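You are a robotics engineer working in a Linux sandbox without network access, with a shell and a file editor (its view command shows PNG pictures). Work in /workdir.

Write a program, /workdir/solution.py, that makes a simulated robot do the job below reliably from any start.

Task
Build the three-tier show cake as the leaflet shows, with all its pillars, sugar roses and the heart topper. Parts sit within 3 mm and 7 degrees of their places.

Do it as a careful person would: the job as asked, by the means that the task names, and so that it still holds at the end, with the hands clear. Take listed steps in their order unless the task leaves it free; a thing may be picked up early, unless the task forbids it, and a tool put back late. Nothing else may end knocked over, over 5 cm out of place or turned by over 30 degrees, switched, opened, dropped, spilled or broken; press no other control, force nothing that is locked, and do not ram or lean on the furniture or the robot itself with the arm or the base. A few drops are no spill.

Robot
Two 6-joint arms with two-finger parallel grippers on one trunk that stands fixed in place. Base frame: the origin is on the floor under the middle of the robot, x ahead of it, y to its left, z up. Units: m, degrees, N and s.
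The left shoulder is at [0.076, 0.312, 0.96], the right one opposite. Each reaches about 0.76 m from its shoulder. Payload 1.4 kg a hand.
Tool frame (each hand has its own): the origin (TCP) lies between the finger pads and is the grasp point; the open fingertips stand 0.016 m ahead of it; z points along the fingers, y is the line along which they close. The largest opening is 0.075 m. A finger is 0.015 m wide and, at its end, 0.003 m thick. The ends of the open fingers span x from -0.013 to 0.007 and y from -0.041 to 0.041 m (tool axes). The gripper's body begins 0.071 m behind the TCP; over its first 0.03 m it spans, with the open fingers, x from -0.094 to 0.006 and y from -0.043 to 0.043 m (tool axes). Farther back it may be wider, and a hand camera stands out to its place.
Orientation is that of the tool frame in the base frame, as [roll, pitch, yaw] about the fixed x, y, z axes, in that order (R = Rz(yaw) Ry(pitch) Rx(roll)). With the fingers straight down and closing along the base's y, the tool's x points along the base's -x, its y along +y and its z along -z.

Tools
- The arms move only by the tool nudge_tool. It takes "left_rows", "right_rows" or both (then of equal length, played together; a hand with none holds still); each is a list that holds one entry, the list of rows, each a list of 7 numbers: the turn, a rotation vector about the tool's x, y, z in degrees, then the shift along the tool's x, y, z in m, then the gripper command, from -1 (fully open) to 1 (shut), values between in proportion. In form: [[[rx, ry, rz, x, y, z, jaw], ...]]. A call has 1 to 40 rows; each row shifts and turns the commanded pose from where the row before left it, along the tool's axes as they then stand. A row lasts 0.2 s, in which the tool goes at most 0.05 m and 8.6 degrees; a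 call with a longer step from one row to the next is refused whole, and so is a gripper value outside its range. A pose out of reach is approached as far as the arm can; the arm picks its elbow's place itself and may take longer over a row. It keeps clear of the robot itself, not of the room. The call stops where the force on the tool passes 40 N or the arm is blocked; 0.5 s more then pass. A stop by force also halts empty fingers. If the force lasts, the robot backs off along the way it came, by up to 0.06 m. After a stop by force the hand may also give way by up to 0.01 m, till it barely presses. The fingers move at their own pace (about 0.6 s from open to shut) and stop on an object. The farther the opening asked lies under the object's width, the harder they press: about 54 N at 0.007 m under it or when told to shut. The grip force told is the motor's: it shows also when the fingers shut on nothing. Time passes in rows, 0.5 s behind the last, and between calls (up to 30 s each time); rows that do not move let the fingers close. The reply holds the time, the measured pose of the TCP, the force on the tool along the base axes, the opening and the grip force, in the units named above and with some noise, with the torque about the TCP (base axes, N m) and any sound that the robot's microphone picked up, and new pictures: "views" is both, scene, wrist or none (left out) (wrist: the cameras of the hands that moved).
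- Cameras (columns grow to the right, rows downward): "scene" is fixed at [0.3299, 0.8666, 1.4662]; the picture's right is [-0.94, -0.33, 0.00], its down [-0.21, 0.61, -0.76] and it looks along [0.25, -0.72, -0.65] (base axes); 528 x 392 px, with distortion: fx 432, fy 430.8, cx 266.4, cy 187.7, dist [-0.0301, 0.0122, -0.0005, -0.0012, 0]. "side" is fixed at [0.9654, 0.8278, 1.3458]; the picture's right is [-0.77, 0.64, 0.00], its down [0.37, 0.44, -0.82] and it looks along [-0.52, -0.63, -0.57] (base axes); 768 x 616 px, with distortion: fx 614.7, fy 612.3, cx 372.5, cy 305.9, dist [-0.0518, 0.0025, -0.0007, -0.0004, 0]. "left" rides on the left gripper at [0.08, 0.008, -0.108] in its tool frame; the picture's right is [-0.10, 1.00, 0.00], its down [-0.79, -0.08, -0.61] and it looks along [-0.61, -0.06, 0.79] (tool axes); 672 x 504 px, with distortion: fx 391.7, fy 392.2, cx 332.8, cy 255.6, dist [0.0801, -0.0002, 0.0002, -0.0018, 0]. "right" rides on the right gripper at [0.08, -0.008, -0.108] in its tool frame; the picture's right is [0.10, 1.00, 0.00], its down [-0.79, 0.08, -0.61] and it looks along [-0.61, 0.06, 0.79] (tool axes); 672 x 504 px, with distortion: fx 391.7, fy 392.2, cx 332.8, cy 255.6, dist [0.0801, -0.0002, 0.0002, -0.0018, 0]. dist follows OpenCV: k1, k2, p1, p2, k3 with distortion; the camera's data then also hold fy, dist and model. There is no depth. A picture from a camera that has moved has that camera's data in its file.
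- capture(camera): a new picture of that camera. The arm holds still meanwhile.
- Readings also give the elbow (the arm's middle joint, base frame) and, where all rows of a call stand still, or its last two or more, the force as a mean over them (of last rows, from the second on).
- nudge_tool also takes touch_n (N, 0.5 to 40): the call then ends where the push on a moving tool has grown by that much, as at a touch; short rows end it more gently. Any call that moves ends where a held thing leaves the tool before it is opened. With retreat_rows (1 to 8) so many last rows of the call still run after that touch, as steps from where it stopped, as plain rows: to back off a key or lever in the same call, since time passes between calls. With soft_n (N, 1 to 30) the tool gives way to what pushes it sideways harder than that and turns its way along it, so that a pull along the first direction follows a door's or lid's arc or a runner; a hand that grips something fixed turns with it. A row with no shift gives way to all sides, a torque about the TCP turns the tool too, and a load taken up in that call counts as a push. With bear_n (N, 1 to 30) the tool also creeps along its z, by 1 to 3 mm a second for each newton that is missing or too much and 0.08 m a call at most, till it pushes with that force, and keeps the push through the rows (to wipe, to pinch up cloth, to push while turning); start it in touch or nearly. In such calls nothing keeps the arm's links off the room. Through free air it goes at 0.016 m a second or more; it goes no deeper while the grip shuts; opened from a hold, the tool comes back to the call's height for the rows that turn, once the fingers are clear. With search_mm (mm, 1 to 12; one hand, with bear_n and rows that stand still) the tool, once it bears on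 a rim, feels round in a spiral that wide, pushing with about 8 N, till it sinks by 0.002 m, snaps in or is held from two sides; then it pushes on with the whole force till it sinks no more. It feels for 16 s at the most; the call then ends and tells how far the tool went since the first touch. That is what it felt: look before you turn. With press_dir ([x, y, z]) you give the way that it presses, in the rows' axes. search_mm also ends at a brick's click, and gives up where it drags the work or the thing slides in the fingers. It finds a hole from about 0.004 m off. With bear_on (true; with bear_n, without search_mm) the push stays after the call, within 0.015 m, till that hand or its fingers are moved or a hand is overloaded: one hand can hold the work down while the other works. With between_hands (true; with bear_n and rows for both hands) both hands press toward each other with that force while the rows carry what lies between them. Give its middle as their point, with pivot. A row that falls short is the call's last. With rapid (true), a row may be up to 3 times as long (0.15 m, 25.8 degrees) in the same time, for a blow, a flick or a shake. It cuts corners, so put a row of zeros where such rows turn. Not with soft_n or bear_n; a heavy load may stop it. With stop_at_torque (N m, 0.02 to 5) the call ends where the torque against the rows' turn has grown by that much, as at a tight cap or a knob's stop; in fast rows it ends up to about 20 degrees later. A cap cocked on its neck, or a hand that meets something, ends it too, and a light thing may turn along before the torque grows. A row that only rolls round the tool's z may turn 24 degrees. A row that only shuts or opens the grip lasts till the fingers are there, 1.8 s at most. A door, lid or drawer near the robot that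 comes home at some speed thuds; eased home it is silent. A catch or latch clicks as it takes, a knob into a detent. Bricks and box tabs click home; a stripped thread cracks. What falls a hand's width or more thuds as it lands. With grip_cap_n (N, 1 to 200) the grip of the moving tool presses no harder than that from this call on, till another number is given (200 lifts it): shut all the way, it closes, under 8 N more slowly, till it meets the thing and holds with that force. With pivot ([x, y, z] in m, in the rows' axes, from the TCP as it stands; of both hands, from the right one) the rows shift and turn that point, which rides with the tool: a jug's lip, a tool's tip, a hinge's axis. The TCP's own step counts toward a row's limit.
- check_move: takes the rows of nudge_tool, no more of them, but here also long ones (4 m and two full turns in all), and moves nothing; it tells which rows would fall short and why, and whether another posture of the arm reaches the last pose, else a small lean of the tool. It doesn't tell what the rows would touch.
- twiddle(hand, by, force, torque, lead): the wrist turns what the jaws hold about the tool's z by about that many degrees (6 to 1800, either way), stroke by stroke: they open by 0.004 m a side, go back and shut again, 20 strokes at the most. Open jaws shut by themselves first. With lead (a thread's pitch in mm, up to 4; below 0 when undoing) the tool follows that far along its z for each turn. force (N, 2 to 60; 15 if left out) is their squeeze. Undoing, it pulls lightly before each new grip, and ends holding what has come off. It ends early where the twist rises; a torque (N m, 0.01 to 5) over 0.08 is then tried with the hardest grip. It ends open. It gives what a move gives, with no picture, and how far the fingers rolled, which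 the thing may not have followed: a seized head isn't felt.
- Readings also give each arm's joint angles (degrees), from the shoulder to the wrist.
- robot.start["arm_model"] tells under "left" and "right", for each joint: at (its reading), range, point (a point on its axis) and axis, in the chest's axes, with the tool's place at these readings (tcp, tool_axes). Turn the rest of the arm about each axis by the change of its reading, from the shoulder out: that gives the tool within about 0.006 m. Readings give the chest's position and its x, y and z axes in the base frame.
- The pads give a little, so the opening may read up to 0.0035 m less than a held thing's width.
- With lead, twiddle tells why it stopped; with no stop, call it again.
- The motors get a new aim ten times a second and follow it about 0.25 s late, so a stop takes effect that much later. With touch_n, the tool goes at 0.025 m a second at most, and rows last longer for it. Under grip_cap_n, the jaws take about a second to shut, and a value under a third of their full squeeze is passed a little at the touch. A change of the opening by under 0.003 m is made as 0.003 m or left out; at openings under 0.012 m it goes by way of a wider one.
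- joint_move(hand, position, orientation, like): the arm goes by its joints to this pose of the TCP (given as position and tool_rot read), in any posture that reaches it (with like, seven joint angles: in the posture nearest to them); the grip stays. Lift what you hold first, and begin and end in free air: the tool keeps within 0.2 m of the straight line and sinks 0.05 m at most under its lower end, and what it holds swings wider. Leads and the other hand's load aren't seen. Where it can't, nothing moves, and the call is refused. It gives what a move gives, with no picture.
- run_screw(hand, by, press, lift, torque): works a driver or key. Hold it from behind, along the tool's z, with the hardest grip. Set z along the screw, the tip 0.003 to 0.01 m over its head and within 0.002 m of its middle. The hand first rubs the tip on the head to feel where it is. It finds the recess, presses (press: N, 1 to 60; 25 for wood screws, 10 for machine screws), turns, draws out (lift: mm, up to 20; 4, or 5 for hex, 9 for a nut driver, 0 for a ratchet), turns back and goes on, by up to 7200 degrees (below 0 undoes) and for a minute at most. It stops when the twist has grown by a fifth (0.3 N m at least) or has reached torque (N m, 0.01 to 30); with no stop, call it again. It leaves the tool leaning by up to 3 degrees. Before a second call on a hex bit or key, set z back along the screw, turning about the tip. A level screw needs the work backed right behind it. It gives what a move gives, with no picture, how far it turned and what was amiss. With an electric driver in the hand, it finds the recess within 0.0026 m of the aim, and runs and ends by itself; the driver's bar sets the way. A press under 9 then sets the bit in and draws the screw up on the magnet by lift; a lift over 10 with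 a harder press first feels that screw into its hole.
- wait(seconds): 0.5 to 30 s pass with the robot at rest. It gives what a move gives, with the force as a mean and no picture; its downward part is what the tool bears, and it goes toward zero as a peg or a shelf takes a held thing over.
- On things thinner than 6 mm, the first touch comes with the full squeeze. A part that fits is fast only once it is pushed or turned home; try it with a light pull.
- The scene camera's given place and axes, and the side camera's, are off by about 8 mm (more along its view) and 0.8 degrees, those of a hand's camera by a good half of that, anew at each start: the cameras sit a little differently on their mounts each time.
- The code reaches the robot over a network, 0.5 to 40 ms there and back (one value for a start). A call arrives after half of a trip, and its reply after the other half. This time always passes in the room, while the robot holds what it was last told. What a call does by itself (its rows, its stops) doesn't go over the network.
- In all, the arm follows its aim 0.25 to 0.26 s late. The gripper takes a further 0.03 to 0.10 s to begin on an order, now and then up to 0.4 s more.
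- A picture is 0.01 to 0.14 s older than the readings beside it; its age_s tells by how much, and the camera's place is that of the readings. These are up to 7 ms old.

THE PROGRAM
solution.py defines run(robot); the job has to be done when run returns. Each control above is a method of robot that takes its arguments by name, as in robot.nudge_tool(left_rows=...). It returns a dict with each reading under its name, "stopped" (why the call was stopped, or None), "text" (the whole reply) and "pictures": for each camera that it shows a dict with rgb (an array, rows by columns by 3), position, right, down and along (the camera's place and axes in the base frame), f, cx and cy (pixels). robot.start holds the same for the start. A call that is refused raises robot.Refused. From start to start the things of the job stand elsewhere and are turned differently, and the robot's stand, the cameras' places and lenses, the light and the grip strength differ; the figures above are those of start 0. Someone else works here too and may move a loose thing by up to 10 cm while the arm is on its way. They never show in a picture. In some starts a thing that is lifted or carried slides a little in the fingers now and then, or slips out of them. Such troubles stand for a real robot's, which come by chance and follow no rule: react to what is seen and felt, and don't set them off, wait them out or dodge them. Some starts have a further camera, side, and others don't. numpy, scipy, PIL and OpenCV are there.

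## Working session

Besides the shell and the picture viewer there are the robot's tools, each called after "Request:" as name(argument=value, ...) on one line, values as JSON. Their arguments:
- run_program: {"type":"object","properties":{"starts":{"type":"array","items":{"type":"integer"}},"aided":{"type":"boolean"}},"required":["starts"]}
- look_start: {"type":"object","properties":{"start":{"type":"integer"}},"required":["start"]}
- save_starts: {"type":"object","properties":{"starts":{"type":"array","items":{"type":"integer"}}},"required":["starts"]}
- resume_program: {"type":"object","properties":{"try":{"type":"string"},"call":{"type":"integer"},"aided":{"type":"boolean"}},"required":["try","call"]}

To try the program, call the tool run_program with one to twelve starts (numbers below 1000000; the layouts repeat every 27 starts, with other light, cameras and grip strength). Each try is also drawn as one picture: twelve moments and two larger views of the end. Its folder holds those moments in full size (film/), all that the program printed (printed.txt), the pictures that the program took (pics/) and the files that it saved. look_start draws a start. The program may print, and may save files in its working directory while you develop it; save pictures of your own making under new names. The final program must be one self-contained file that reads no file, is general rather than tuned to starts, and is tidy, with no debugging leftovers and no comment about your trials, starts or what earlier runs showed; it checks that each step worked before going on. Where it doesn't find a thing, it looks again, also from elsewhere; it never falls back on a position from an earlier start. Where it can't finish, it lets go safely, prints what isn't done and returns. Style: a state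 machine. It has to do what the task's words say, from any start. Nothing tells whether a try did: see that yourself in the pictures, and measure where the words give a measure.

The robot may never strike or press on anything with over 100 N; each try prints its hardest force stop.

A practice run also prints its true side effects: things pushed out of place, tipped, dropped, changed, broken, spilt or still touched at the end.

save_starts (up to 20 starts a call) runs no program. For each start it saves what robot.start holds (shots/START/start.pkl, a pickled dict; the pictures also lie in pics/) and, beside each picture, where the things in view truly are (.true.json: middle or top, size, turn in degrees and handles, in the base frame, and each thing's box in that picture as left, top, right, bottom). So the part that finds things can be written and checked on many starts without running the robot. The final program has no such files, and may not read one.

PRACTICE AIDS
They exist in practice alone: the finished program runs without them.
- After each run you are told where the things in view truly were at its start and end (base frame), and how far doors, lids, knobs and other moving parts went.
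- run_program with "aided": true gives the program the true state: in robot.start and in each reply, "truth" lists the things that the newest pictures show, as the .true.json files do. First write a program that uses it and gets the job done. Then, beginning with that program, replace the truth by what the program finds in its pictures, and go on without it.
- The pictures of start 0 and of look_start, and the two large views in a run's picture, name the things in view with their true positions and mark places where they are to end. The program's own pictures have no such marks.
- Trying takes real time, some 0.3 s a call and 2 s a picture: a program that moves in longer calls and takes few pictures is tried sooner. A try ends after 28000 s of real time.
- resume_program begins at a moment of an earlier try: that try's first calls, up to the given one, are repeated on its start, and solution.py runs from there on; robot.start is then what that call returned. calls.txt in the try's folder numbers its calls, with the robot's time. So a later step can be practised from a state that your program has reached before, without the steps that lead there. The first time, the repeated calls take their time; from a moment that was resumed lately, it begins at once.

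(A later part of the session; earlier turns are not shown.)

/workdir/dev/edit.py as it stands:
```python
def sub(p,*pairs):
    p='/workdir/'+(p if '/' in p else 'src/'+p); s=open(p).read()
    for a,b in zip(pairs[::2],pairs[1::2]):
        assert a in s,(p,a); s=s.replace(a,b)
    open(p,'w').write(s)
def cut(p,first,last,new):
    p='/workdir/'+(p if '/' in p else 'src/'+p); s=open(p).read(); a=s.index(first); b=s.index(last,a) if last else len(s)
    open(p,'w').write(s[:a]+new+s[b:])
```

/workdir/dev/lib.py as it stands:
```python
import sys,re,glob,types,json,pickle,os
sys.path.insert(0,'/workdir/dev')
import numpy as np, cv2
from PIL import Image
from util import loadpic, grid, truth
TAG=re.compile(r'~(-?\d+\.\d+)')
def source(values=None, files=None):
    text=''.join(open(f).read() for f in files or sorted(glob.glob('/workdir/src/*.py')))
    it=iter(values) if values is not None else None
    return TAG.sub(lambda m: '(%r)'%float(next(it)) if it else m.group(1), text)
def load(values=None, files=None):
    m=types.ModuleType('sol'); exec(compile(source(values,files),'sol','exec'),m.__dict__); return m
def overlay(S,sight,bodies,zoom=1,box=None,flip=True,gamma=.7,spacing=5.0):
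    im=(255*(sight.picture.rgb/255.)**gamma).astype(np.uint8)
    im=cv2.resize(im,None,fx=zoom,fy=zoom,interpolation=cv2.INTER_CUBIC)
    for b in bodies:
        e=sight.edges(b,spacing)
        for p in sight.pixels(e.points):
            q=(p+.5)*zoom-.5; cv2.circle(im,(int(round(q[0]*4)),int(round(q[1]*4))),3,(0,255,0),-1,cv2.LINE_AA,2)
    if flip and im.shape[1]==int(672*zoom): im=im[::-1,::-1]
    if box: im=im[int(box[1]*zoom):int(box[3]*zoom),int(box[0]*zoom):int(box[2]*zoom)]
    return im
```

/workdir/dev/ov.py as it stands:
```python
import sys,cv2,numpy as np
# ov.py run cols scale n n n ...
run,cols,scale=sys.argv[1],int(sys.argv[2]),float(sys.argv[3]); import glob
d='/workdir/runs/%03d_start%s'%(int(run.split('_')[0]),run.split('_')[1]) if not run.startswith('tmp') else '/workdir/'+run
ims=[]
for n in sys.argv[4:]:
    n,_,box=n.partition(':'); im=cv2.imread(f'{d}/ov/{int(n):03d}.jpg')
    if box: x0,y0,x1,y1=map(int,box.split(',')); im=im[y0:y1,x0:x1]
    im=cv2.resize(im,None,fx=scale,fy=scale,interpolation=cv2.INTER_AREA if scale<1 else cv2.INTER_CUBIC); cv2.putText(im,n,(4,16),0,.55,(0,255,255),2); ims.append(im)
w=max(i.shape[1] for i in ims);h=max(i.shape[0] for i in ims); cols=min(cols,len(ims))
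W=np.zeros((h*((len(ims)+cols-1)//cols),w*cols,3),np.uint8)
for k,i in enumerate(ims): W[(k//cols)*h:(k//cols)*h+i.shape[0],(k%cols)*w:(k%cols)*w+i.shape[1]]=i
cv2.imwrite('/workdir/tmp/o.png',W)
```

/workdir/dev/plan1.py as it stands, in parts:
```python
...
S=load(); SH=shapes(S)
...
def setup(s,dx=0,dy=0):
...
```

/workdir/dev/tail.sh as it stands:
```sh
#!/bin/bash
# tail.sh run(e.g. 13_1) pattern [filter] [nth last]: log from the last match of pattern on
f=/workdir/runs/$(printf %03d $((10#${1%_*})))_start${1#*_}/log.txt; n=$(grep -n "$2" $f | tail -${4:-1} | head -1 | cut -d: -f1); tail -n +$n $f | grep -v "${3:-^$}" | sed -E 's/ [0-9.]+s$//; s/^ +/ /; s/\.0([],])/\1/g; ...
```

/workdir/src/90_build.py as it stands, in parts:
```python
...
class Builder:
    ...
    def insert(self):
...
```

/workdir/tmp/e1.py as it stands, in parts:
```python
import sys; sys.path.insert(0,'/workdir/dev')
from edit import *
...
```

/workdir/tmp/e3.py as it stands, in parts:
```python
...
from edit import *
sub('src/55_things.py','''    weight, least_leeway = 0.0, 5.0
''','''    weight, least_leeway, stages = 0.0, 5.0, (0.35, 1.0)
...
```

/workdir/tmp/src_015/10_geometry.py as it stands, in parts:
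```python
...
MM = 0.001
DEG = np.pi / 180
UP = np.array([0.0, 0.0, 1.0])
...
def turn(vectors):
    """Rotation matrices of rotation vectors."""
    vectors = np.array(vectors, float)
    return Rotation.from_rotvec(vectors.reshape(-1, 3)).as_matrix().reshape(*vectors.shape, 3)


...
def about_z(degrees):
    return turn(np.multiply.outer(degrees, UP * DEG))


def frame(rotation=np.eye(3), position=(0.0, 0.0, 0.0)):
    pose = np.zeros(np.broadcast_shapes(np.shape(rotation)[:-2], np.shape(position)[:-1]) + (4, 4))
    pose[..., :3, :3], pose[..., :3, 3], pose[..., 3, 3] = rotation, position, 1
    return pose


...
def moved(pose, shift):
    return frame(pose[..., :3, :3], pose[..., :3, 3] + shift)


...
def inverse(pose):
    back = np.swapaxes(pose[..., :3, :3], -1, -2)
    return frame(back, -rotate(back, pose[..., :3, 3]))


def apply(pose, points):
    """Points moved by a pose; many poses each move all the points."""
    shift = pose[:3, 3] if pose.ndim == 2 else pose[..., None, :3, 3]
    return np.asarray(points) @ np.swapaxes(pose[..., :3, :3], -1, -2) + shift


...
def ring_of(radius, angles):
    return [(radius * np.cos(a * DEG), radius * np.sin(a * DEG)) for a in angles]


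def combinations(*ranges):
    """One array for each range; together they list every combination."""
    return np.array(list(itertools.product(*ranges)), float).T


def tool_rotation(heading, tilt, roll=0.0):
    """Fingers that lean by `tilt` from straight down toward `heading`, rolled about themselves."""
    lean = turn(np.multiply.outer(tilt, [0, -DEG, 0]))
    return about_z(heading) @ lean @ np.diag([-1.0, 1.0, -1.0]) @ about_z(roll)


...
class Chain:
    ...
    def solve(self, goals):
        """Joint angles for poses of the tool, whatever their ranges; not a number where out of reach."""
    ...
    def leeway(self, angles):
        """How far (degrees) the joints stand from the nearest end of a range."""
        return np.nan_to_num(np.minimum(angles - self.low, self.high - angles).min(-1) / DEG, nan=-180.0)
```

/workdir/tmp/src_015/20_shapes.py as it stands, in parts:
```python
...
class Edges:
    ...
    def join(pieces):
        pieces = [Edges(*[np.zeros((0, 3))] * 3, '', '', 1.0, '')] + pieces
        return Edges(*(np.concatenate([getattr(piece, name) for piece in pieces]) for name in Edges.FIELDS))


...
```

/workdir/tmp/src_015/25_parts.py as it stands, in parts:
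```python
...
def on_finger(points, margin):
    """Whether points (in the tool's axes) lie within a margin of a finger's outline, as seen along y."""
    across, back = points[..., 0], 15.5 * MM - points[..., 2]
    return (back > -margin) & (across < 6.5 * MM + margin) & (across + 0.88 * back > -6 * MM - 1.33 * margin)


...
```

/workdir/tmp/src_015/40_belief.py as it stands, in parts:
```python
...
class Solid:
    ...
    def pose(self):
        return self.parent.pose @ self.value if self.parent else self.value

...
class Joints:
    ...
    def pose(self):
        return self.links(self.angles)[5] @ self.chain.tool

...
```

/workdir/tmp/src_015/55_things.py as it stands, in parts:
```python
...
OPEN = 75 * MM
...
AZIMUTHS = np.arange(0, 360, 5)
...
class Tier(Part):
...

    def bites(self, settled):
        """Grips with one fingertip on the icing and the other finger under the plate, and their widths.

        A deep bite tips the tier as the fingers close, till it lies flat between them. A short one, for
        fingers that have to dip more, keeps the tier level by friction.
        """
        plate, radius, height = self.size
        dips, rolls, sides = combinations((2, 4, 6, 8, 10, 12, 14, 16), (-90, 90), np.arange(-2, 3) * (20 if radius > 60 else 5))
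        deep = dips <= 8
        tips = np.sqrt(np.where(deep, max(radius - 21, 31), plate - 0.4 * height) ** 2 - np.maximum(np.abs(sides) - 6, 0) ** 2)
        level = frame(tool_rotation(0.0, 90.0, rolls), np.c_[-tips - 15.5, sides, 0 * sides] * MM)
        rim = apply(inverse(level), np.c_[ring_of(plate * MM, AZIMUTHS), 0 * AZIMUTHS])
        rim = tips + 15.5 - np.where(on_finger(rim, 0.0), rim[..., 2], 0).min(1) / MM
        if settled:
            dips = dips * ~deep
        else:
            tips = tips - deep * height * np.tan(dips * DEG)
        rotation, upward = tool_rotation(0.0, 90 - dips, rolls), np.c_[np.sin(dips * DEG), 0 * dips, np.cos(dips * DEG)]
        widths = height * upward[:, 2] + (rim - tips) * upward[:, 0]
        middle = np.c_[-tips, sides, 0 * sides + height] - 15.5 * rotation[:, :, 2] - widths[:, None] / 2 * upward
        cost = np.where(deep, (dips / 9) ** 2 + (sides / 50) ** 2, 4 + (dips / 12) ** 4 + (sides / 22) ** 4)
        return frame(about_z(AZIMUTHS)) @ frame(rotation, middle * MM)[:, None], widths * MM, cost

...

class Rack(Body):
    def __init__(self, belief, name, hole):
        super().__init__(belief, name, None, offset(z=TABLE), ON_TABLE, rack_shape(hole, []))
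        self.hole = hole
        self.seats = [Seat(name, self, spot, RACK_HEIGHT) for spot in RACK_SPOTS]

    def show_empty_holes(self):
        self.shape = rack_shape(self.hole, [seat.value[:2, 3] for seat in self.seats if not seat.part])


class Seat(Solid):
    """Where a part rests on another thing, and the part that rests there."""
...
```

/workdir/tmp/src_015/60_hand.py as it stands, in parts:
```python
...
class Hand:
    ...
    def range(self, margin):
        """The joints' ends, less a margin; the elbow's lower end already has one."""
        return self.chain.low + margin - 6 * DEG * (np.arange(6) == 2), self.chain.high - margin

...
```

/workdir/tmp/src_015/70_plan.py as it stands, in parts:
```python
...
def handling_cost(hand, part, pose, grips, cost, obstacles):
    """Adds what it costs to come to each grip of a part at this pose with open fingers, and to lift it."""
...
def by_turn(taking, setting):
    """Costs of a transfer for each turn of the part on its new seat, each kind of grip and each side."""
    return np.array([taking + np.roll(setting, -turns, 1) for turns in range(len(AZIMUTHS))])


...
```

```bash
cd /workdir; python3 dev/rep.py 16 420; dev/tail.sh 16_9 "== reach" | head -60
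```

```text
start11 END 14 {} minshare 0.77 maxoff 0.9 | prr:align5 mtl:slid7/5°p96 mtl:slid5/4°p99
start12 END 7 {} minshare 0.79 maxoff 0.7 | mtl:slid10/7°p90 mtl:slid7/4°p91 mtl:aim_again@271 mtl:aim_again@282 mtl:aim_again@296 mtl:aim_again@317 mtl:aim_again@331 mtl:aim_again@355 TROUBLE the medium tier does not go in mtl:recover@355 mtl:aim_again@369 mtl:aim_again@389 mtl:aim_again@404 mtl:aim_again@420 mtl:aim_again@437 mtl:aim_again@452 TROUBLE the medium tier does not go in mtl:recover@452 mtl:aim_again@468 mtl:aim_again@483 mtl:aim_again@498 mtl:aim
start14 END 14 {} minshare 0.69 maxoff 1.1 | 
start15 END 14 {} minshare 0.69 maxoff 0.8 | 
start16 END 14 {'failH': 2} minshare 0.69 maxoff 0.8 | mtl:slid5/4°p94 mtl:slid6/4°p95 yrr:align5
start17 END 1 {} minshare 0.88 maxoff 0.3 | prr:slid5/11°p22 TROUBLE a pose lies out of the right arm's reach prr:recover@56 prr:slid3/8°p23 prr:slid5/6°p25 TROUBLE a pose lies out of the right arm's reach prr:recover@61 TROUBLE the right arm finds no clear way prr:recover@64 TROUBLE a pose lies out of the right arm's reach prr:recover@64 TROUBLE a pose lies out of the right arm's reach prr:recover@64 TROUBLE a pose lies out of the right arm's reach prr:give_u
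start18 END 14 {} minshare 0.73 maxoff 1.4 | 
start19 END 14 {} minshare 0.77 maxoff 0.9 | 
start21 END 14 {'failH': 1} minshare 0.73 maxoff 0.8 | mtl:slid11/9°p91 mtl:aim_again@289
start6 END 14 {} minshare 0.74 maxoff 0.9 | 
start8 END 7 {} minshare 0.79 maxoff 0.8 | mtl:slid12/9°p94 mtl:aim_again@311 mtl:aim_again@334 mtl:aim_again@345 mtl:aim_again@363 mtl:aim_again@379 mtl:aim_again@403 TROUBLE the medium tier does not go in mtl:recover@403 mtl:aim_again@419 mtl:aim_again@438 mtl:aim_again@453 mtl:aim_again@470 mtl:aim_again@486 mtl:aim_again@508 TROUBLE the medium tier does not go in mtl:recover@508 mtl:aim_again@523 mtl:aim_again@538 mtl:aim_again@557 mtl:aim_again@574 mtl:a
start9 END 7 {} minshare 0.82 maxoff 1.2 | STOPPED stopped in row 4 (left hand): the held thing left the tool; the commanded pose is  TROUBLE the left arm stopped: stopped in row 4 (left hand): the held thing left the tool;  mtl:recover@267 mtl:give_up@268
== reach [544s c250] medium tier left tilt 78 cost 7.9 seat medium tier
 c251 L rows 38 at [319.3,474.9,812.4] lead [-0.8,1.9,0.2] gap 74.5 bias [-0.7,0.8,-0.6]
 pic90 L medium tier: ok 0.96 moved 3.5mm 0.2deg at [444.9,431,776] yaw 9.2 
== grasp [553s c252] 
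 c253 L rows 3 at [320.1,479.4,810] lead [-1.4,0.7,0.2] gap 74.5 bias [-0.4,0.1,-0.1]
 settle 1 calls miss [-0.5,-0.8,1] 0.2deg
 c254 L rows 5 at [344.7,470.8,812.5] lead [-2.2,-1.6,-3.2] gap 74.5 bias [-0.3,-0.1,0.6]
 c255 L rows 3 at [343,468.2,809.3] lead [-2,0,-1.5] gap 74.5 bias [-0.2,-0,1]
 c256 L rows 3 at [343.5,469.6,811] lead [-0.7,2,3.1] gap 74.5 bias [-0.4,-0.2,1.2]
 settle 3 calls miss [-0,-0.1,0] 0.2deg
 pic91 L medium tier: ok 0.95 moved 0.9mm 0.1deg at [444.9,430.9,776] yaw 9.2 
 c258 L rows 4 at [359.5,464.5,811.7] lead [-2.7,-0.4,-2.4] gap 74.5 bias [-0.4,-0.2,1.2]
 c259 L rows 3 at [357.7,464,810.5] lead [-3.4,-0.4,-1.4] gap 74.5 bias [-0.2,-0.2,1.3]
 settle 2 calls miss [0.1,-0,0.4] 0.2deg
 pic92 L medium tier: ok 0.91 moved 1.3mm 0.1deg at [444.6,431.1,776] yaw 9.2 
 c261 L rows 4 at [371.5,457.2,809.3] lead [-1.5,0.9,-1.9] gap 74.5 bias [-0.1,-0.2,1.1]
 c262 L rows 3 at [372.9,459.6,810.3] lead [-0.6,2.1,2.5] gap 74.5 bias [-0.2,-0.3,1.3]
 settle 2 calls miss [-0.5,-1.1,0.6] 0.3deg
 pic93 L medium tier: ok 0.93 moved 0.6mm 0.1deg at [444.6,431,776] yaw 9.2 
 c264 L rows 3 at [372.5,458.5,811.1] lead [-0.5,1.3,1.6] gap 74.5 bias [-0.3,0.1,0.7]
 settle 1 calls miss [-0.1,-0.1,-0.2] 0.5deg
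 c265 L rows 3 at [372.7,458.8,812.4] lead [-0.7,1,0.3] gap 68.7 bias [-0.4,-0.1,1.1]
 truth [0.449,0.429,0.804] -81.0 tilt 1 [0.763,0.845]
== lift [565s c265] 
 c266 L rows 4 at [373.3,458.4,821] lead [-0.9,0.8,7.5] gap 67.0 bias [-0.4,-0.1,1.1]
 STOPPED stopped in row 4 (left hand): the held thing left the tool; the commanded pose is now the measured one
 c267 L rows 7 at [374.9,461.2,844.5] lead [0,0,0] gap 32.5 bias [-0.4,-0.1,1.1]
 TROUBLE the left arm stopped: stopped in row 4 (left hand): the held thing left the tool; the commanded pose is now the measured one
== recover [569s c267] 
== give_up [569s c268] 
END 7
```

```bash
cd /workdir && for r in 16_8 16_12; do dev/tail.sh $r "== reach" "xxx" | head -75 | grep -v "^ c[0-9]* [LR] rows.*gap 74\|settle" | cut -c1-150 | head -52; echo ------; done; grep -h "== reach.*tier" runs/01[56]*/log.txt | cut -c1-100 | awk '{print $5,$7,$9,$11}' | sort | uniq | tr '\n' ';'
```

```text
== reach [513s c274] medium tier left tilt 80 cost 6.2 seat medium tier
 c275 L rows 24 at [498.5,456.2,812.7] lead [-0.9,0.2,-3.6] gap 75.1 bias [0.3,-0.7,0.6]
 pic90 L medium tier: ok 0.84 moved 2.2mm 0.5deg at [618.6,403.5,776] yaw -2.3 
== grasp [520s c276] 
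 c277 L rows 3 at [496,454.9,809.8] lead [0,1.6,2] gap 75.1 bias [0.3,-0.3,0.2]
 c278 L rows 5 at [518.4,443.5,812.1] lead [1.5,0.4,-3.9] gap 75.1 bias [0.2,-0.1,-0.1]
 c279 L rows 3 at [518.1,444.2,808.6] lead [2.4,0,-2.5] gap 75.1 bias [0.2,-0.2,0.3]
 c280 L rows 3 at [519.3,444.4,809.5] lead [2.7,-0.2,0] gap 75.1 bias [0.2,-0.3,0]
 pic91 L medium tier: ok 0.85 moved 1.9mm 0.1deg at [618.8,403.1,776] yaw -2.3 
 c282 L rows 4 at [534.7,438.6,813.7] lead [0.9,-0.4,-4.8] gap 75.1 bias [0.2,-0.2,-0]
 c283 L rows 3 at [534.5,437.1,808.6] lead [-0.9,-0.4,-4] gap 75.1 bias [0.1,-0.1,0.3]
 c284 L rows 3 at [533.2,437.7,810.3] lead [-1.3,0.1,-3.1] gap 75.1 bias [0.1,-0.1,0]
 pic92 L medium tier: ok 0.88 moved 1.8mm 0.1deg at [618.6,403.5,776] yaw -2.3 
 c286 L rows 4 at [548.1,433.6,811.5] lead [0.7,-1.6,-5] gap 75.1 bias [0.1,-0.1,0.1]
 c287 L rows 3 at [547.9,431.7,808.4] lead [0.8,-1.2,-3.2] gap 75.1 bias [0.2,-0.1,0.2]
 c288 L rows 3 at [548.2,431.7,809] lead [1,-0.5,1.4] gap 75.1 bias [0.1,-0.1,0]
 c289 L rows 3 at [548.7,432.8,812] lead [0.6,-0.8,1.1] gap 75.1 bias [0.1,-0.1,-0]
 pic93 L medium tier: ok 0.91 moved 1.2mm 0.1deg at [618.7,403.2,776] yaw -2.3 
 c291 L rows 3 at [547.9,433.3,810.3] lead [-0.1,-1.9,0.7] gap 75.1 bias [0.1,-0.1,0.4]
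 c292 L rows 3 at [547.1,430.9,808.7] lead [1.5,-0.8,1.5] gap 75.1 bias [0.2,-0.1,-0.1]
 c293 L rows 3 at [549,431.6,812.8] lead [0.6,-1,-1.6] gap 75.1 bias [0.2,-0.1,-0.4]
 c294 L rows 3 at [549.4,432.3,813.2] lead [0.2,-1.7,-1.9] gap 68.2 bias [0.1,-0.1,0.2]
 truth [0.632,0.397,0.804] -93.0 tilt 2 [0.762,0.847]
== lift [537s c294] 
 c295 L rows 5 at [550.2,432.5,820.3] lead [4.5,0.5,13.7] gap 67.0 bias [0.1,-0.1,0.2]
 c296 L rows 6 at [549.2,431.5,846.1] lead [4.6,1,18.6] gap 65.9 bias [0.1,-0.1,0.2]
 pic94 L medium tier: ok 0.64 0.85 moved 12.4mm 9.3deg at [617.7,402.2,800.4] yaw -2.7 inhand [0.4,33.1,80] lean 9.6 
 truth [0.633,0.397,0.825] -93.0 tilt 9 [0.77,0.881]
== carry [543s c297] 
 c298 L rows 26 at [517.4,42.2,961.1] lead [2.6,-0.1,38.5] gap 65.5 bias [0.1,-0.2,0.5]
== align [550s c298] 
 pic95 R large tier: ok 0.87 moved 0.5mm 0.1deg at [596.8,21.1,740] yaw 3.2 
 pic95 R medium tier: ok 0.98 moved 4.4mm 2.4deg at [593.9,20,923.3] yaw 2.4 inhand [0.3,35.5,78.9] lean 2.9 
 pic96 L large tier: ok 0.92 moved 1.8mm 0.4deg at [596.7,20.3,740] yaw 3.2 
 pic96 L medium tier: ok 0.92 moved 0.7mm 0.5deg at [594.7,19,923.1] yaw 2.2 inhand [0.9,35.5,79.8] lean 3.1 
 c301 L rows 3 at [519.6,43.8,947.8] lead [3,-1.5,38.8] gap 65.5 bias [0.2,-0.3,0.6]
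 pic97 R large tier: ok 0.84 moved 0.3mm 0.1deg at [596.5,20.5,740] yaw 3.2 
 pic97 R medium tier: ok 0.95 moved 0.5mm 0.2deg at [595.7,21.2,911.6] yaw 3.3 inhand [1.1,35.3,79.9] lean 2.5 
 pic98 L large tier: ok 0.89 moved 0.3mm 0.2deg at [596.5,20.4,740] yaw 3.1 
 pic98 L medium tier: ok 0.89 moved 0.6mm 0.4deg at [596.5,20.6,911.4] yaw 3.5 inhand [0.8,35.7,79.8] lean 2.8 
 truth [0.607,0.017,0.939] -87.0 tilt 3 [0.896,0.983]
== insert [559s c303] 
 c304 L rows 3 at [520.5,43.2,938.2] lead [3.6,-1.4,36.8] gap 65.5 bias [0.1,-0.3,0.9]
 c305 L rows 4 at [522,42.3,946.6] lead [0.7,-0.3,44.9] gap 65.5 bias [0,-0.3,0.4]
 c306 L rows 3 at [521.4,42,942.1] lead [0.1,0.3,37.8] gap 65.5 bias [0.1,-0.2,0.6]
 c307 L rows 5 at [520.1,43,933.7] lead [1.7,-0.4,34.3] gap 65.5 bias [0.1,-0.2,0.2]
 c308 L rows 3 at [521.5,42.7,931.6] lead [3.5,-1.2,35.2] gap 65.5 bias [0.1,-0.2,0.2]
 c309 L rows 4 at [522.4,42.5,930.8] lead [3.5,-1.9,28.1] gap 65.5 bias [0.1,-0.2,0.2]
 c310 L rows 3 at [522,41.9,930.2] lead [3.6,-1.7,25] gap 65.5 bias [0.1,-0.2,0.2]
 c311 L rows 3 at [522.2,42.2,930.4] lead [3.3,-1.6,25.8] gap 65.5 bias [0.1,-0.2,0.2]
 truth [0.609,0.015,0.92] -87.0 tilt 4 [0.874,0.966]
== aim_again [581s c311] 
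------
== reach [545s c242] medium tier left tilt 80 cost 7.1 seat medium tier
 pic86 L medium tier: ok 0.95 moved 2.0mm 0.1deg at [524.2,442.6,776] yaw -9.1 
== grasp [554s c244] 
 pic87 L medium tier: ok 0.91 moved 1.2mm 0.1deg at [524.1,442.7,776] yaw -9.1 
 pic88 L medium tier: ok 0.93 moved 1.5mm 0.0deg at [524.2,442.3,776] yaw -9.1 
 pic89 L medium tier: ok 0.94 moved 0.4mm 0.1deg at [524.1,442.4,776] yaw -9.1 
 c255 L rows 3 at [452.7,467.9,813.3] lead [-0.8,0.5,-3.8] gap 68.5 bias [-0.3,-0.1,0.5]
 truth [0.527,0.44,0.804] -100.0 tilt 2 [0.763,0.846]
== lift [566s c255] 
 c256 L rows 5 at [453.2,468.2,820.7] lead [2.4,3,9.5] gap 66.7 bias [-0.3,-0.1,0.5]
 c257 L rows 7 at [454.1,470.7,848.3] lead [1.6,0.7,14.1] gap 65.9 bias [-0.3,-0.1,0.5]
 c258 L rows 3 at [451.6,466.4,847.7] lead [0.9,-0.1,10.7] gap 65.9 bias [-0.1,-0,0]
 pic90 L medium tier: ok 0.92 moved 9.7mm 7.2deg at [524.1,441.9,804.2] yaw -8.6 inhand [-1.5,29.9,81.6] lean 7.3 
 truth [0.529,0.438,0.83] -100.0 tilt 8 [0.777,0.882]
== carry [574s c259] 
 c260 L rows 27 at [479.6,56,964.7] lead [1.6,-1.4,35.2] gap 65.6 bias [0,-0.2,-0.1]
== align [585s c260] 
 pic91 R large tier: ok 0.87 moved 0.2mm 0.0deg at [558.7,45.3,740] yaw 2.8 
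 pic91 R medium tier: ok 0.95 moved 6.9mm 4.2deg at [556.5,44.4,924.6] yaw 1.7 inhand [-0.7,34.3,79.7] lean 4.0 
 pic92 L large tier: ok 0.95 moved 2.2mm 0.5deg at [558.8,45,740] yaw 2.7 
 pic92 L medium tier: ok 0.90 moved 1.0mm 0.6deg at [558,44.1,923.9] yaw 1.7 inhand [-0.9,34.6,80.3] lean 4.5 
 c263 L rows 4 at [480.9,54.5,948.2] lead [0.6,-1.3,35.1] gap 65.6 bias [0.2,0,-0.1]
 pic93 R large tier: ok 0.91 moved 0.4mm 0.1deg at [559,45.1,740] yaw 2.8 
 pic93 R medium tier: ok 0.91 moved 0.6mm 0.6deg at [559.2,45.2,910.5] yaw 3.2 inhand [-0.4,34.4,80.3] lean 3.3 
 pic94 L large tier: ok 0.91 moved 1.0mm 0.2deg at [558.9,45,740] yaw 2.6 
 pic94 L medium tier: ok 0.92 moved 0.8mm 0.6deg at [560.2,45.3,909.9] yaw 3.2 inhand [-0.8,34.8,80.3] lean 3.9 
 truth [0.561,0.043,0.938] -88.0 tilt 3 [0.894,0.983]
== insert [595s c265] 
 c266 L rows 3 at [480.5,54.6,943.4] lead [0.1,-1.6,32.5] gap 65.6 bias [0.2,0.1,-0.3]
 c267 L rows 6 at [481.7,52.7,933.5] lead [2.2,-2.1,30.2] gap 65.6 bias [0,0.1,0.2]
 c268 L rows 3 at [481.7,53.2,933.5] lead [1.2,-0.8,30.7] gap 65.6 bias [0,0.1,0.2]
 c269 L rows 4 at [482.2,53.1,931.9] lead [1.7,-0.9,27.4] gap 65.6 bias [0,0.1,0.2]
 c270 L rows 3 at [482.3,53.2,932.4] lead [1.7,-1.1,30.6] gap 65.6 bias [0,0.1,0.2]
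 c271 L rows 4 at [482.2,53.4,933.1] lead [1.7,-1.4,25.5] gap 65.6 bias [0,0.1,0.2]
 truth [0.562,0.041,0.921] -87.0 tilt 5 [0.874,0.968]
== aim_again [614s c271] 
 pic95 R large tier: ok 0.94 moved 0.4mm 0.3deg at [558.8,45.3,740] yaw 2.9 
 pic95 R medium tier: ok 0.96 moved 0.8mm 0.4deg at [559.6,44.2,893.8] yaw 3.0 inhand [-0.3,34.4,80.6] lean 4.9 
 pic96 L large tier: ok 0.90 moved 0.3mm 0.3deg at [558.8,45.3,740] yaw 2.8 
 pic96 L medium tier: ok 0.91 moved 1.2mm 0.8deg at [560.4,44.1,893] yaw 3.4 inhand [-1,34.7,80.5] lean 5.5 
 c274 L rows 9 at [481.8,53.9,948] lead [1.3,-1.2,35.4] gap 65.6 bias [0,0.1,0.2]
== align [623s c274] 
 pic97 R large tier: ok 0.90 moved 0.4mm 0.1deg at [558.7,45.6,740] yaw 2.9 
 pic97 R medium tier: ok 0.91 moved 2.3mm 0.6deg at [558.1,44.9,904.9] yaw 2.9 inhand [-0,34.9,80.3] lean 6.4 
 pic98 L large tier: ok 0.89 moved 0.8mm 0.1deg at [558.8,45.6,740] yaw 2.9 
 pic98 L medium tier: ok 0.91 moved 1.0mm 0.4deg at [559.3,45.2,905.9] yaw 3.2 inhand [-0.9,34.8,80.5] lean 6.5 
 truth [0.561,0.042,0.934] -88.0 tilt 6 [0.885,0.984]
== insert [627s c276] 
 c277 L rows 3 at [479.1,54.2,942.6] lead [0.7,-0.6,31.7] gap 65.6 bias [0,0.1,0.2]
 c278 L rows 6 at [481.7,53.8,932.8] lead [2.3,-2.3,30.2] gap 65.6 bias [-0,0.1,0.4]
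 c279 L rows 3 at [481.4,53.4,932.8] lead [1.2,-1.7,33] gap 65.6 bias [-0,0.1,0.4]
 c280 L rows 4 at [482.2,52.9,932] lead [1.4,-1.9,26.2] gap 65.6 bias [-0,0.1,0.4]
------
medium left 78 7.2;medium left 78 7.9;medium left 80 5.5;medium left 80 5.6;medium left 80 6.2;medium left 80 6.3;medium left 80 7.1;medium left 84 3.1;medium left 84 3.4;medium left 84 4.6;medium left 84 5.7;medium left 88 1.9;small right 82 1.6;small right 82 1.8;small right 82 2.1;small right 82 2.3;small right 82 2.5;small right 82 2.6;small right 82 2.7;small right 84 1.0;small right 84 1.2;small right 84 2.4;small right 84 4.2;small right 86 0.4;small right 86 0.6;
```

```bash
cd /workdir && python3 dev/ov.py 16_8 2 0.75 93 94 95 96
```

```text
(no output)
```

View /workdir/tmp/o.png

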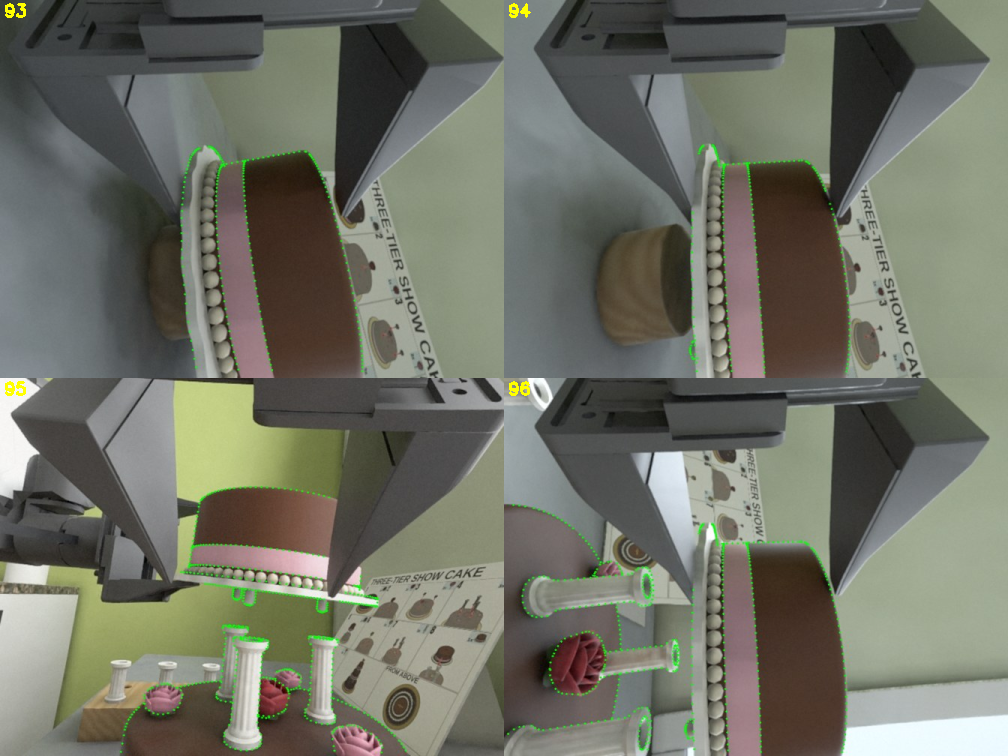

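```bash
cd /workdir && cat dev/scene.py | head -50; cat dev/plan6.py | head -40; for f in runs/01[356]*/log.txt; do grep -A45 "== reach.*medium tier" $f | head -70 | awk -v f=$f '/== reach/{printf "%s tilt %s ", substr(f,6,12), $9} /== lift/{l=1} l&&/inhand/{ for(i=1;i<=NF;i++) if($i=="inhand") printf "inhand %s%s%s lean %s\n",$(i+1),$(i+2),$(i+3),$(i+5); exit}'; done; echo
```

```text
from lib import *
def shapes(S):
    return dict(large=S.large_shape(),
      medium=S.tier_shape(*S.MEDIUM_SIZE,S.LONG_PILLAR_SPOTS,S.SHORT_PILLAR_SPOTS),
      small=S.tier_shape(*S.SMALL_SIZE,S.SHORT_PILLAR_SPOTS,[]),
      long=S.pillar_shape(S.LONG_PILLAR,False),short=S.pillar_shape(S.SHORT_PILLAR,False),
      pink=S.rose_shape('pink',26,False),yellow=S.rose_shape('yellow',26,False),red=S.rose_shape('red',36,False),
      heart=S.heart_shape(False),prack=S.rack_shape(S.BIG_HOLE,[]),frack=S.rack_shape(S.SMALL_HOLE,[]),riser=S.riser_shape(),
      long_=S.pillar_shape(S.LONG_PILLAR,True),short_=S.pillar_shape(S.SHORT_PILLAR,True),
      pink_=S.rose_shape('pink',26,True),yellow_=S.rose_shape('yellow',26,True),red_=S.rose_shape('red',36,True),heart_=S.heart_shape(True),
      fAl=S.finger_shape(-1,False),fBl=S.finger_shape(1,True),fAr=S.finger_shape(1,False),fBr=S.finger_shape(-1,True))
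def rigid2(A,B):
    a,b=A-A.mean(0),B-B.mean(0); th=np.arctan2((a[:,0]*b[:,1]-a[:,1]*b[:,0]).sum(),(a*b).sum())
    R=np.array([[np.cos(th),-np.sin(th)],[np.sin(th),np.cos(th)]]); return B.mean(0)-R@A.mean(0),np.degrees(th)
def poses(S,T):
    """kind -> pose of each thing on the table at the start"""
    out=[]; P=lambda c,z,yaw:S.frame(S.about_z(yaw),(c[0],c[1],z))
    for t in T:
        k=t['name'].split()[0]
        if k=='large': out.append((k,P(t['centre'],.74,t['yaw']+90)))
        if k in('medium','small'): out+= [(k,P(t['centre'],.776,t['yaw']+90)),('riser',P(t['centre'],.74,0))]
    for rack,kinds in (('prack',['long','short']*3),('frack',['red','pink','pink','yellow','heart','pink'])):
        it=[t for t in T if t['name'].split()[0] in kinds]
        if len(it)<6: continue
        C=np.array([t['centre'][:2] for t in it]); C0=C-C.mean(0)
        idx=[np.argmin(np.linalg.norm(C0-s,axis=1)) for s in S.RACK_SPOTS]
        c,yaw=rigid2(np.array(S.RACK_SPOTS),C[idx]); R=P(c,.74,yaw); out.append((rack,R))
        for s,i in zip(S.RACK_SPOTS,idx): out.append((it[i]['name'].split()[0],R@S.offset(*s,.036)))
    return out
def build(S,SH,PS,cam,dev=(8,3),sig=.3):
    B=S.Belief(); camera=S.Body(B,'cam',None,cam,S.spread(*dev)); bodies=[]
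    for k,p in PS:
        free=k in('large','medium','small','prack','frack')
        bodies.append(S.Body(B,k,None,p,S.spread((sig,sig,0),(0,0,.3)) if free else S.spread((sig,sig,0),0),SH[k]))
    return B,camera,bodies
def fingers(S,SH,B,camera,hand,gap):
    MOUNT={'left':S.frame(S.turn(np.radians([-28.45,-31.35,91.75])),[.08,.008,-.108]),'right':S.frame(S.turn(np.radians([-30.6,-27.72,81.1])),[.08,-.008,-.108])}
    s=1 if hand=='left' else -1
    tool=S.Body(B,'tool',camera,S.inverse(MOUNT[hand]),S.spread(0,0),S.PALM); 
    f=[S.Body(B,'fA'+hand[0],tool,S.offset(0,-s*gap/2,0),S.spread(),SH['fA'+hand[0]]),S.Body(B,'fB'+hand[0],tool,S.offset(0,s*gap/2,0),S.spread(),SH['fB'+hand[0]])]
    for b in [tool]+f: b.halo=.005
    return [tool]+f
def coarse(S,sight,camera,bodies,blockers):
    score=sight.colour_score(bodies,blockers); rng=np.random.default_rng(0); best=np.zeros(3); c=camera.pose[:3,3]
    mk=lambda v:S.offset(*c)@S.frame(S.turn(v))@S.offset(*-c)
    for sg,n in((3,500),(1,150),(.4,80)):
        V=best+np.radians(sg)*rng.normal(size=(n,3)); V[0]=best
        sc=score(np.array([mk(v) for v in V])); best=V[np.argmax(sc)]
    camera.value=S.inverse(mk(best))@camera.value
    return sc.max()
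from plan1 import *
for s,X,Y in [(0,.66,.03),(0,.68,.0),(0,.70,.0),(0,.72,0),(0,.74,.0),(0,.72,.08),(0,.50,.03),(0,.47,.03)]:
    H,fixed,parts=setup(s); L=[b for b in fixed if b.name=='large'][0]; F=[b for b in fixed if b.name=='frack'][0]; L.value[:2,3]=X,Y; line=f'{X} {Y}|'
    steps=[('red',(0,0),87)]+[('pink',p,87) for p in S.ROSE_SPOTS]+[('long',p,87) for p in S.LONG_PILLAR_SPOTS]+[('medium',(0,0),149),('yellow',(0,0),215)]+[('short',p,215) for p in S.SHORT_PILLAR_SPOTS]+[('small',(0,0),261),('heart',(0,0),317)]
    for k,spot,z in steps:
        seat=S.Seat(k,L,spot,z); C=[p for p in parts if p.name.startswith(k) and not p.seat]; p=C[0]
        spare=[S.Seat('spare',F,q,36) for q in S.RACK_SPOTS] if k=='heart' else []
        t=S.plan_transfer(H.values(),p,seat,spare,S.ROOM+fixed+[o for o in parts if o is not p])
        tilt=np.degrees(np.arccos(-t.grip[2,2])); line+=f' {k[0]}{t.hand.side[0].upper()}{tilt:.0f}:{t.cost:.0f}'
        p.value=seat.pose; p.seat=seat
    print(line,flush=True)
013_start1/l tilt 84 inhand [19.8,30.5,59.0] lean 3.3
013_start10/ tilt 78 inhand [-1.5,20.9,83.0] lean 4.3
013_start13/ tilt 80 inhand [1.0,22.1,80.5] lean 1.8
013_start20/ tilt 80 inhand [-1.0,25.0,81.0] lean 4.5
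013_start7/l tilt 80 inhand [0.6,23.3,81.7] lean 3.1
015_start0/l tilt 88 inhand [39.5,32.3,47.0] lean 0.4
015_start1/l tilt 84 inhand [20.5,30.8,59.8] lean 3.0
015_start10/ tilt 78 inhand [0.6,21.4,83.1] lean 3.0
015_start2/l tilt 80 inhand [-0.4,23.9,80.8] lean 2.7
015_start20/ tilt 80 inhand [0.1,24.4,81.3] lean 3.0
015_start7/l tilt 80 inhand [-0.7,23.0,81.6] lean 2.1
016_start11/ tilt 80 inhand [-0.4,26.8,81.5] lean 5.3
016_start12/ tilt 80 inhand [-1.5,29.9,81.6] lean 7.3
016_start14/ tilt 84 inhand [0.6,30.7,61.9] lean 2.6
016_start15/ tilt 80 inhand [-0.3,25.0,80.8] lean 3.5
016_start16/ tilt 80 inhand [1.2,25.8,81.4] lean 4.6
016_start18/ tilt 84 inhand [20.2,30.8,59.9] lean 3.0
016_start19/ tilt 84 inhand [20.2,30.8,60.0] lean 2.9
016_start21/ tilt 80 inhand [-0.3,31.2,82.3] lean 9.1
016_start6/l tilt 80 inhand [0.7,23.2,81.3] lean 2.2
016_start8/l tilt 80 inhand [0.4,33.1,80.0] lean 9.6
016_start9/l tilt 78 
```

```bash
cd /workdir && cat dev/plan1.py | head -30 && cat > tmp/e2.py <<'EOF'
import sys; sys.path.insert(0,'/workdir/dev')
from edit import *
cut('55_things.py','    def bites(self, settled):','class Rack','''    def bites(self):
        """Grips with one finger flat on the icing and the other under the plate, and how far those dip as they enter."""
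        plate, radius, height = self.size
        dips, rolls, sides = combinations(range(2, 17, 2), (-90, 90), np.arange(-2, 3) * (20 if radius > 60 else 5))
        tips = np.sqrt(max(radius - 21, 31) ** 2 - np.maximum(np.abs(sides) - 6, 0) ** 2)
        return frame(tool_rotation(0.0, 90.0, rolls), np.c_[-tips - 15.5, sides, 0 * sides + height / 2] * MM), dips

    def holds(self):
        return frame(about_z(AZIMUTHS)) @ self.bites()[0][:, None]

    def grips(self):
        """Dipping fingers enter with the upper one clear of the icing, even if the lower one brushes the plate's rim."""
        holds, dips = self.bites()
        rim = apply(inverse(holds), np.c_[ring_of(self.size[0] * MM, AZIMUTHS), 0 * AZIMUTHS])
        rim = np.where(on_finger(rim, 0.0), rim[..., 2], 0).min(1)
        dip, pivot = frame(turn(np.outer(dips * DEG, (0, 1, 0)))), holds[:, :3, 3] + np.outer(rim, (1, 0, 0)) - self.height / 2 * UP
        grips = frame(position=pivot) @ dip @ frame(position=-pivot) @ holds
        above = apply(grips, [(0, 0, 15.5 * MM)])[:, 0, 2] + OPEN / 2 * np.cos(dips * DEG) - self.height
        room = above + (OPEN - self.height) / 2 / np.cos(dips * DEG)
        grips = moved(grips, np.outer(np.maximum(room / 2, 2 * MM) - above, UP))
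        cost = (dips / 9) ** 2 + (holds[:, 1, 3] / (50 * MM)) ** 2 + (np.maximum(6 * MM - room, 0) / (3 * MM)) ** 2
        blocked = on_finger(apply(inverse(self.holds()), self.peg_tips), 8 * MM).any(-1)
        return frame(about_z(AZIMUTHS)) @ grips[:, None], cost[:, None] + np.where(blocked, np.inf, 0)


''')
EOF
python3 tmp/e2.py; cat > dev/plan7.py <<'EOF'
from plan1 import *
shift=np.array(sys.argv[1:3],float) if len(sys.argv)>2 else np.zeros(2)
for s in range(27):
    try: H,fixed,parts=setup(s)
    except Exception as e: print(s,'skip'); continue
    L=[b for b in fixed if b.name=='large'][0]; L.value[:2,3]+=shift
    line=f'{s}'
    steps=[('red',(0,0),87)]+[('pink',p,87) for p in S.ROSE_SPOTS]+[('long',p,87) for p in S.LONG_PILLAR_SPOTS]+[('medium',(0,0),149),('yellow',(0,0),215)]+[('short',p,215) for p in S.SHORT_PILLAR_SPOTS]+[('small',(0,0),261)]
    for k,spot,z in steps:
        seat=S.Seat(k,L,spot,z); C=[p for p in parts if p.name.startswith(k) and not p.seat]
        if not C: break
        p=C[0]
        if k in('medium','small'):
            hand=H['left' if k=='medium' else 'right']; obs=S.ROOM+fixed+[o for o in parts if o is not p]
            grips,gc=p.grips(); free=np.where(np.isfinite(gc),0,np.inf)
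            tk=S.handling_cost(hand,p,p.pose,grips,gc,obs); st=S.handling_cost(hand,p,seat.pose,p.holds(),free,obs)
            tot=(S.by_turn(tk,st)+np.where(S.AZIMUTHS%120==0,0,np.inf)[:,None,None]); dips=p.bites()[1]
            line+=f' | {k[0]} {p.pose[0,3]:.2f},{p.pose[1,3]:.2f} '+' '.join('%4.1f'%tot[:,dips==d].min() if np.isfinite(tot[:,dips==d].min()) else '   -' for d in np.unique(dips))
            t,i,j=np.unravel_index(np.argmin(tot),tot.shape)
            lw=lambda P:hand.chain.leeway(hand.solve(P))
            line+=f' d{dips[i]:.0f} s{p.bites()[0][i,1,3]*1e3:.0f} lw {lw(p.pose@grips[i,j]):.0f}/{lw(seat.pose@S.frame(S.about_z(S.AZIMUTHS[t]))@p.holds()[i,j]):.0f}'
        p.value=seat.pose; p.seat=seat
    print(line,flush=True)
EOF
python3 -u dev/plan7.py
```

```text
import os; os.environ['OMP_NUM_THREADS']='1'; os.environ['OPENBLAS_NUM_THREADS']='1'
from scene import *
import time
S=load(); SH=shapes(S)
class Fake: pass
def setup(s,dx=0,dy=0):
    r=Fake(); r.start=pickle.load(open(f'shots/{s}/start.pkl','rb')); B=S.Belief(); H={h:S.Hand(r,B,h) for h in('left','right')}
    T=truth(s); fixed=[]; parts=[]
    if not any(t['name'].startswith('medium') for t in T) or not any(t['name'].startswith('small d') for t in T): return None
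    for k,p in poses(S,T):
        a=()
        if k=='large': p=S.moved(p,(dx,dy,0))
        if k in('large','prack','frack','riser'): fixed.append(S.Body(B,k,None,p,S.ON_TABLE,SH[k]))
        elif k in('pink','red','yellow'): parts.append(S.Rose(B,k,*a))
        elif k in('long','short'): parts.append(S.Pillar(B,k+' pillar',62 if k=='long' else 46,*a))
        elif k=='heart': parts.append(S.Heart(B,k,*a))
        elif k=='medium': parts.append(S.Tier(B,k,S.MEDIUM_SIZE,3.0,S.LONG_PILLAR_SPOTS,S.SHORT_PILLAR_SPOTS,*a))
        else: parts.append(S.Tier(B,k,S.SMALL_SIZE,1.6,S.SHORT_PILLAR_SPOTS,[],*a))
        if k not in('large','prack','frack','riser'): parts[-1].value=p
    return (H,fixed,parts) if len(parts)==14 else None
if __name__=='__main__':
  for s in range(int(sys.argv[1]),int(sys.argv[2])):
    x=setup(s) or (s+27<40 and setup(s+27))
    if not x: continue
    H,fixed,parts=x; L=[b for b in fixed if b.name=='large'][0]; F=[b for b in fixed if b.name=='frack'][0]; line=f'{s:2d} {L.pose[0,3]:.2f} {S.yaw_of(L.pose):3.0f}|'; t0=time.time()
    steps=[('red',(0,0),87)]+[('pink',p,87) for p in S.ROSE_SPOTS]+[('long',p,87) for p in S.LONG_PILLAR_SPOTS]+[('medium',(0,0),149),('yellow',(0,0),215)]+[('short',p,215) for p in S.SHORT_PILLAR_SPOTS]+[('small',(0,0),261),('heart',(0,0),317)]
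    only=sys.argv[3].split(',') if len(sys.argv)>3 else None
    for k,spot,z in steps:
        seat=S.Seat(k,L,spot,z); C=[p for p in parts if p.name.startswith(k) and not p.seat]; p=C[0]
        for leg in range(2*(not only or k in only)):
0 | m 0.57,0.42  2.1  1.5  2.0  3.0  5.0  7.2 10.1 14.0 d4 s40 lw 22/28 | s 0.48,-0.34    -    -  2.7  2.5  2.6  3.0  3.4  3.9 d8 s-5 lw 17/28
1 | m 0.54,0.45  3.7  2.1  1.8  2.5  4.0  6.2  9.2 13.1 d6 s20 lw 20/28 | s 0.69,-0.34  2.4  0.4  0.6  1.0  1.4  1.9  2.5  3.3 d4 s0 lw 32/28
2 | m 0.49,0.44    -    -    -    -    -    -    -    - d2 s-40 lw -38/12 | s 0.60,-0.32  3.4  1.1  0.9  1.1  1.4  1.9  2.5  3.3 d6 s0 lw 25/28
3 | m 0.52,0.41  5.4  4.8  4.9  5.5  6.8  8.7 11.4 15.1 d4 s0 lw 14/15 | s 0.55,-0.38  4.5  1.7  1.4  1.4  1.5  2.0  2.6  3.3 d8 s-10 lw 21/28
4 | m 0.51,0.45    -    -    -    -  9.9 10.3 12.3 15.6 d10 s-20 lw 7/13 | s 0.64,-0.35  2.8  0.5  0.6  0.9  1.3  1.8  2.5  3.2 d4 s-10 lw 26/28
5 | m 0.61,0.46    -    -    -  7.6  8.0 11.2 15.6 14.3 d8 s40 lw 13/25 | s 0.47,-0.34    -    -  3.5  3.5  3.6  3.5  3.2  3.5 d14 s10 lw 17/28
6 | m 0.61,0.41    -    -    -    -  9.2  9.7 11.7 15.0 d10 s-40 lw 10/17 | s 0.55,-0.37  4.7  1.8  1.5  1.4  1.7  2.0  2.6  3.3 d8 s-5 lw 22/28
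7 | m 0.57,0.45    -    -    -    -    -    - 15.0 17.3 d14 s40 lw 12/23 | s 0.52,-0.36  6.1  3.6  3.6  3.7  3.8  4.0  4.3  4.7 d4 s0 lw 13/20
8 | m 0.63,0.40    -    -    -    -  9.2  9.5 11.7 15.0 d10 s-40 lw 12/16 | s 0.53,-0.32    -  4.1  2.7  2.5  2.0  2.1  2.6  3.3 d10 s10 lw 18/28
9 | m 0.45,0.43    -    -    -  7.6  8.2  8.9 11.7 15.5 d8 s40 lw 13/15 | s 0.68,-0.36  2.8  0.5  0.7  1.0  1.5  2.0  2.6  3.4 d4 s10 lw 29/28
10 | m 0.64,0.41    -    -    -    -    -    -    - 25.4 d16 s40 lw 19/16 | s 0.52,-0.34    -  2.4  2.2  1.8  2.0  2.1  2.6  3.3 d8 s0 lw 19/28
11 | m 0.64,0.46  6.0  5.7  6.2  7.6  8.5  8.5 10.6 13.8 d4 s-40 lw 17/15 | s 0.49,-0.35    -  4.0  2.9  2.3  2.5  2.4  2.8  3.5 d8 s10 lw 17/28
12 | m 0.53,0.44    -    -    -    -    -    -    -    - d2 s-40 lw -17/10 | s 0.45,-0.30    -    -    -  3.1  3.1  2.9  3.2  3.8 d12 s5 lw 17/28
13 | m 0.45,0.44    -    -    -    -    - 15.1 18.6 24.6 d12 s40 lw 6/17 | s 0.67,-0.33  2.3  0.4  0.5  0.9  1.3  1.8  2.5  3.2 d4 s5 lw 27/28
14 | m 0.47,0.42    -    -    -  8.6 11.1 13.0 12.6 15.3 d8 s-40 lw 11/16 | s 0.47,-0.36    -  3.3  2.9  2.3  2.3  2.6  2.8  3.4 d10 s-5 lw 20/28
15 | m 0.46,0.42    -    -    -    - 10.6 10.6 12.1 15.4 d12 s20 lw 14/18 | s 0.45,-0.34    -    -  3.2  2.9  2.6  2.7  3.1  3.6 d10 s-10 lw 17/28
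16 | m 0.61,0.46    -    -  6.0  6.3  7.0  8.4 11.0 14.4 d6 s-40 lw 14/15 | s 0.64,-0.35  3.1  0.6  0.7  1.0  1.4  1.9  2.6  3.3 d4 s5 lw 24/28
17 | m 0.56,0.43    -    -    -    -    -    - 20.5 16.6 d16 s0 lw 13/14 | s 0.49,-0.36    -  3.0  2.6  2.1  2.1  2.5  2.7  3.3 d8 s0 lw 15/28
18 | m 0.54,0.45  4.5  3.2  2.7  3.2  4.1  6.1  9.0 12.9 d6 s20 lw 17/20 | s 0.52,-0.34    -  2.5  2.1  1.9  2.0  2.2  2.7  3.4 d8 s-5 lw 19/28
19 | m 0.51,0.45    -  3.2  2.6  3.2  4.6  6.7  9.8 13.7 d6 s20 lw 16/24 | s 0.55,-0.36  4.7  2.0  1.4  1.5  1.6  2.0  2.6  3.3 d6 s-5 lw 19/28
20 | m 0.53,0.41    -    -    -    -    -    -    -    - d2 s-40 lw -29/5 | s 0.64,-0.37  5.2  2.8  2.3  2.2  2.1  2.3  2.8  3.4 d10 s-10 lw 23/26
21 | m 0.64,0.43    -    -    -    -  7.3  9.6 11.6 14.3 d10 s40 lw 13/28 | s 0.64,-0.35  3.0  0.5  0.7  0.9  1.3  1.9  2.5  3.2 d4 s-5 lw 26/28
22 | m 0.53,0.43  4.3  3.5  2.9  3.0  4.3  6.5  9.5 13.5 d6 s40 lw 17/24 | s 0.60,-0.34  3.5  0.8  0.9  1.0  1.3  1.9  2.5  3.2 d4 s-10 lw 22/28
23 | m 0.63,0.41    -    -  6.2  7.1  8.7 11.3 14.9 19.6 d6 s40 lw 22/14 | s 0.55,-0.36  6.4  4.3  4.3  4.1  3.7  3.6  3.7  4.1 d12 s-10 lw 18/21
24 | m 0.66,0.41    -    -    -  6.1  6.6  8.3 10.5 13.5 d8 s-20 lw 13/15 | s 0.48,-0.32    -    -  2.8  2.7  2.3  2.5  3.0  3.4 d10 s0 lw 17/28
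25 | m 0.55,0.42    -    -    -    -    -    -    -    - d2 s-40 lw -15/7 | s 0.49,-0.34    -  3.2  2.8  2.3  2.3  2.6  2.8  3.5 d8 s0 lw 15/28
26 | m 0.48,0.45    -  5.5  5.4  5.6  6.6  8.4 11.1 14.6 d6 s20 lw 15/13 | s 0.63,-0.37  4.7  2.5  2.7  2.4  2.4  2.5  2.9  3.5 d10 s-10 lw 21/25
```

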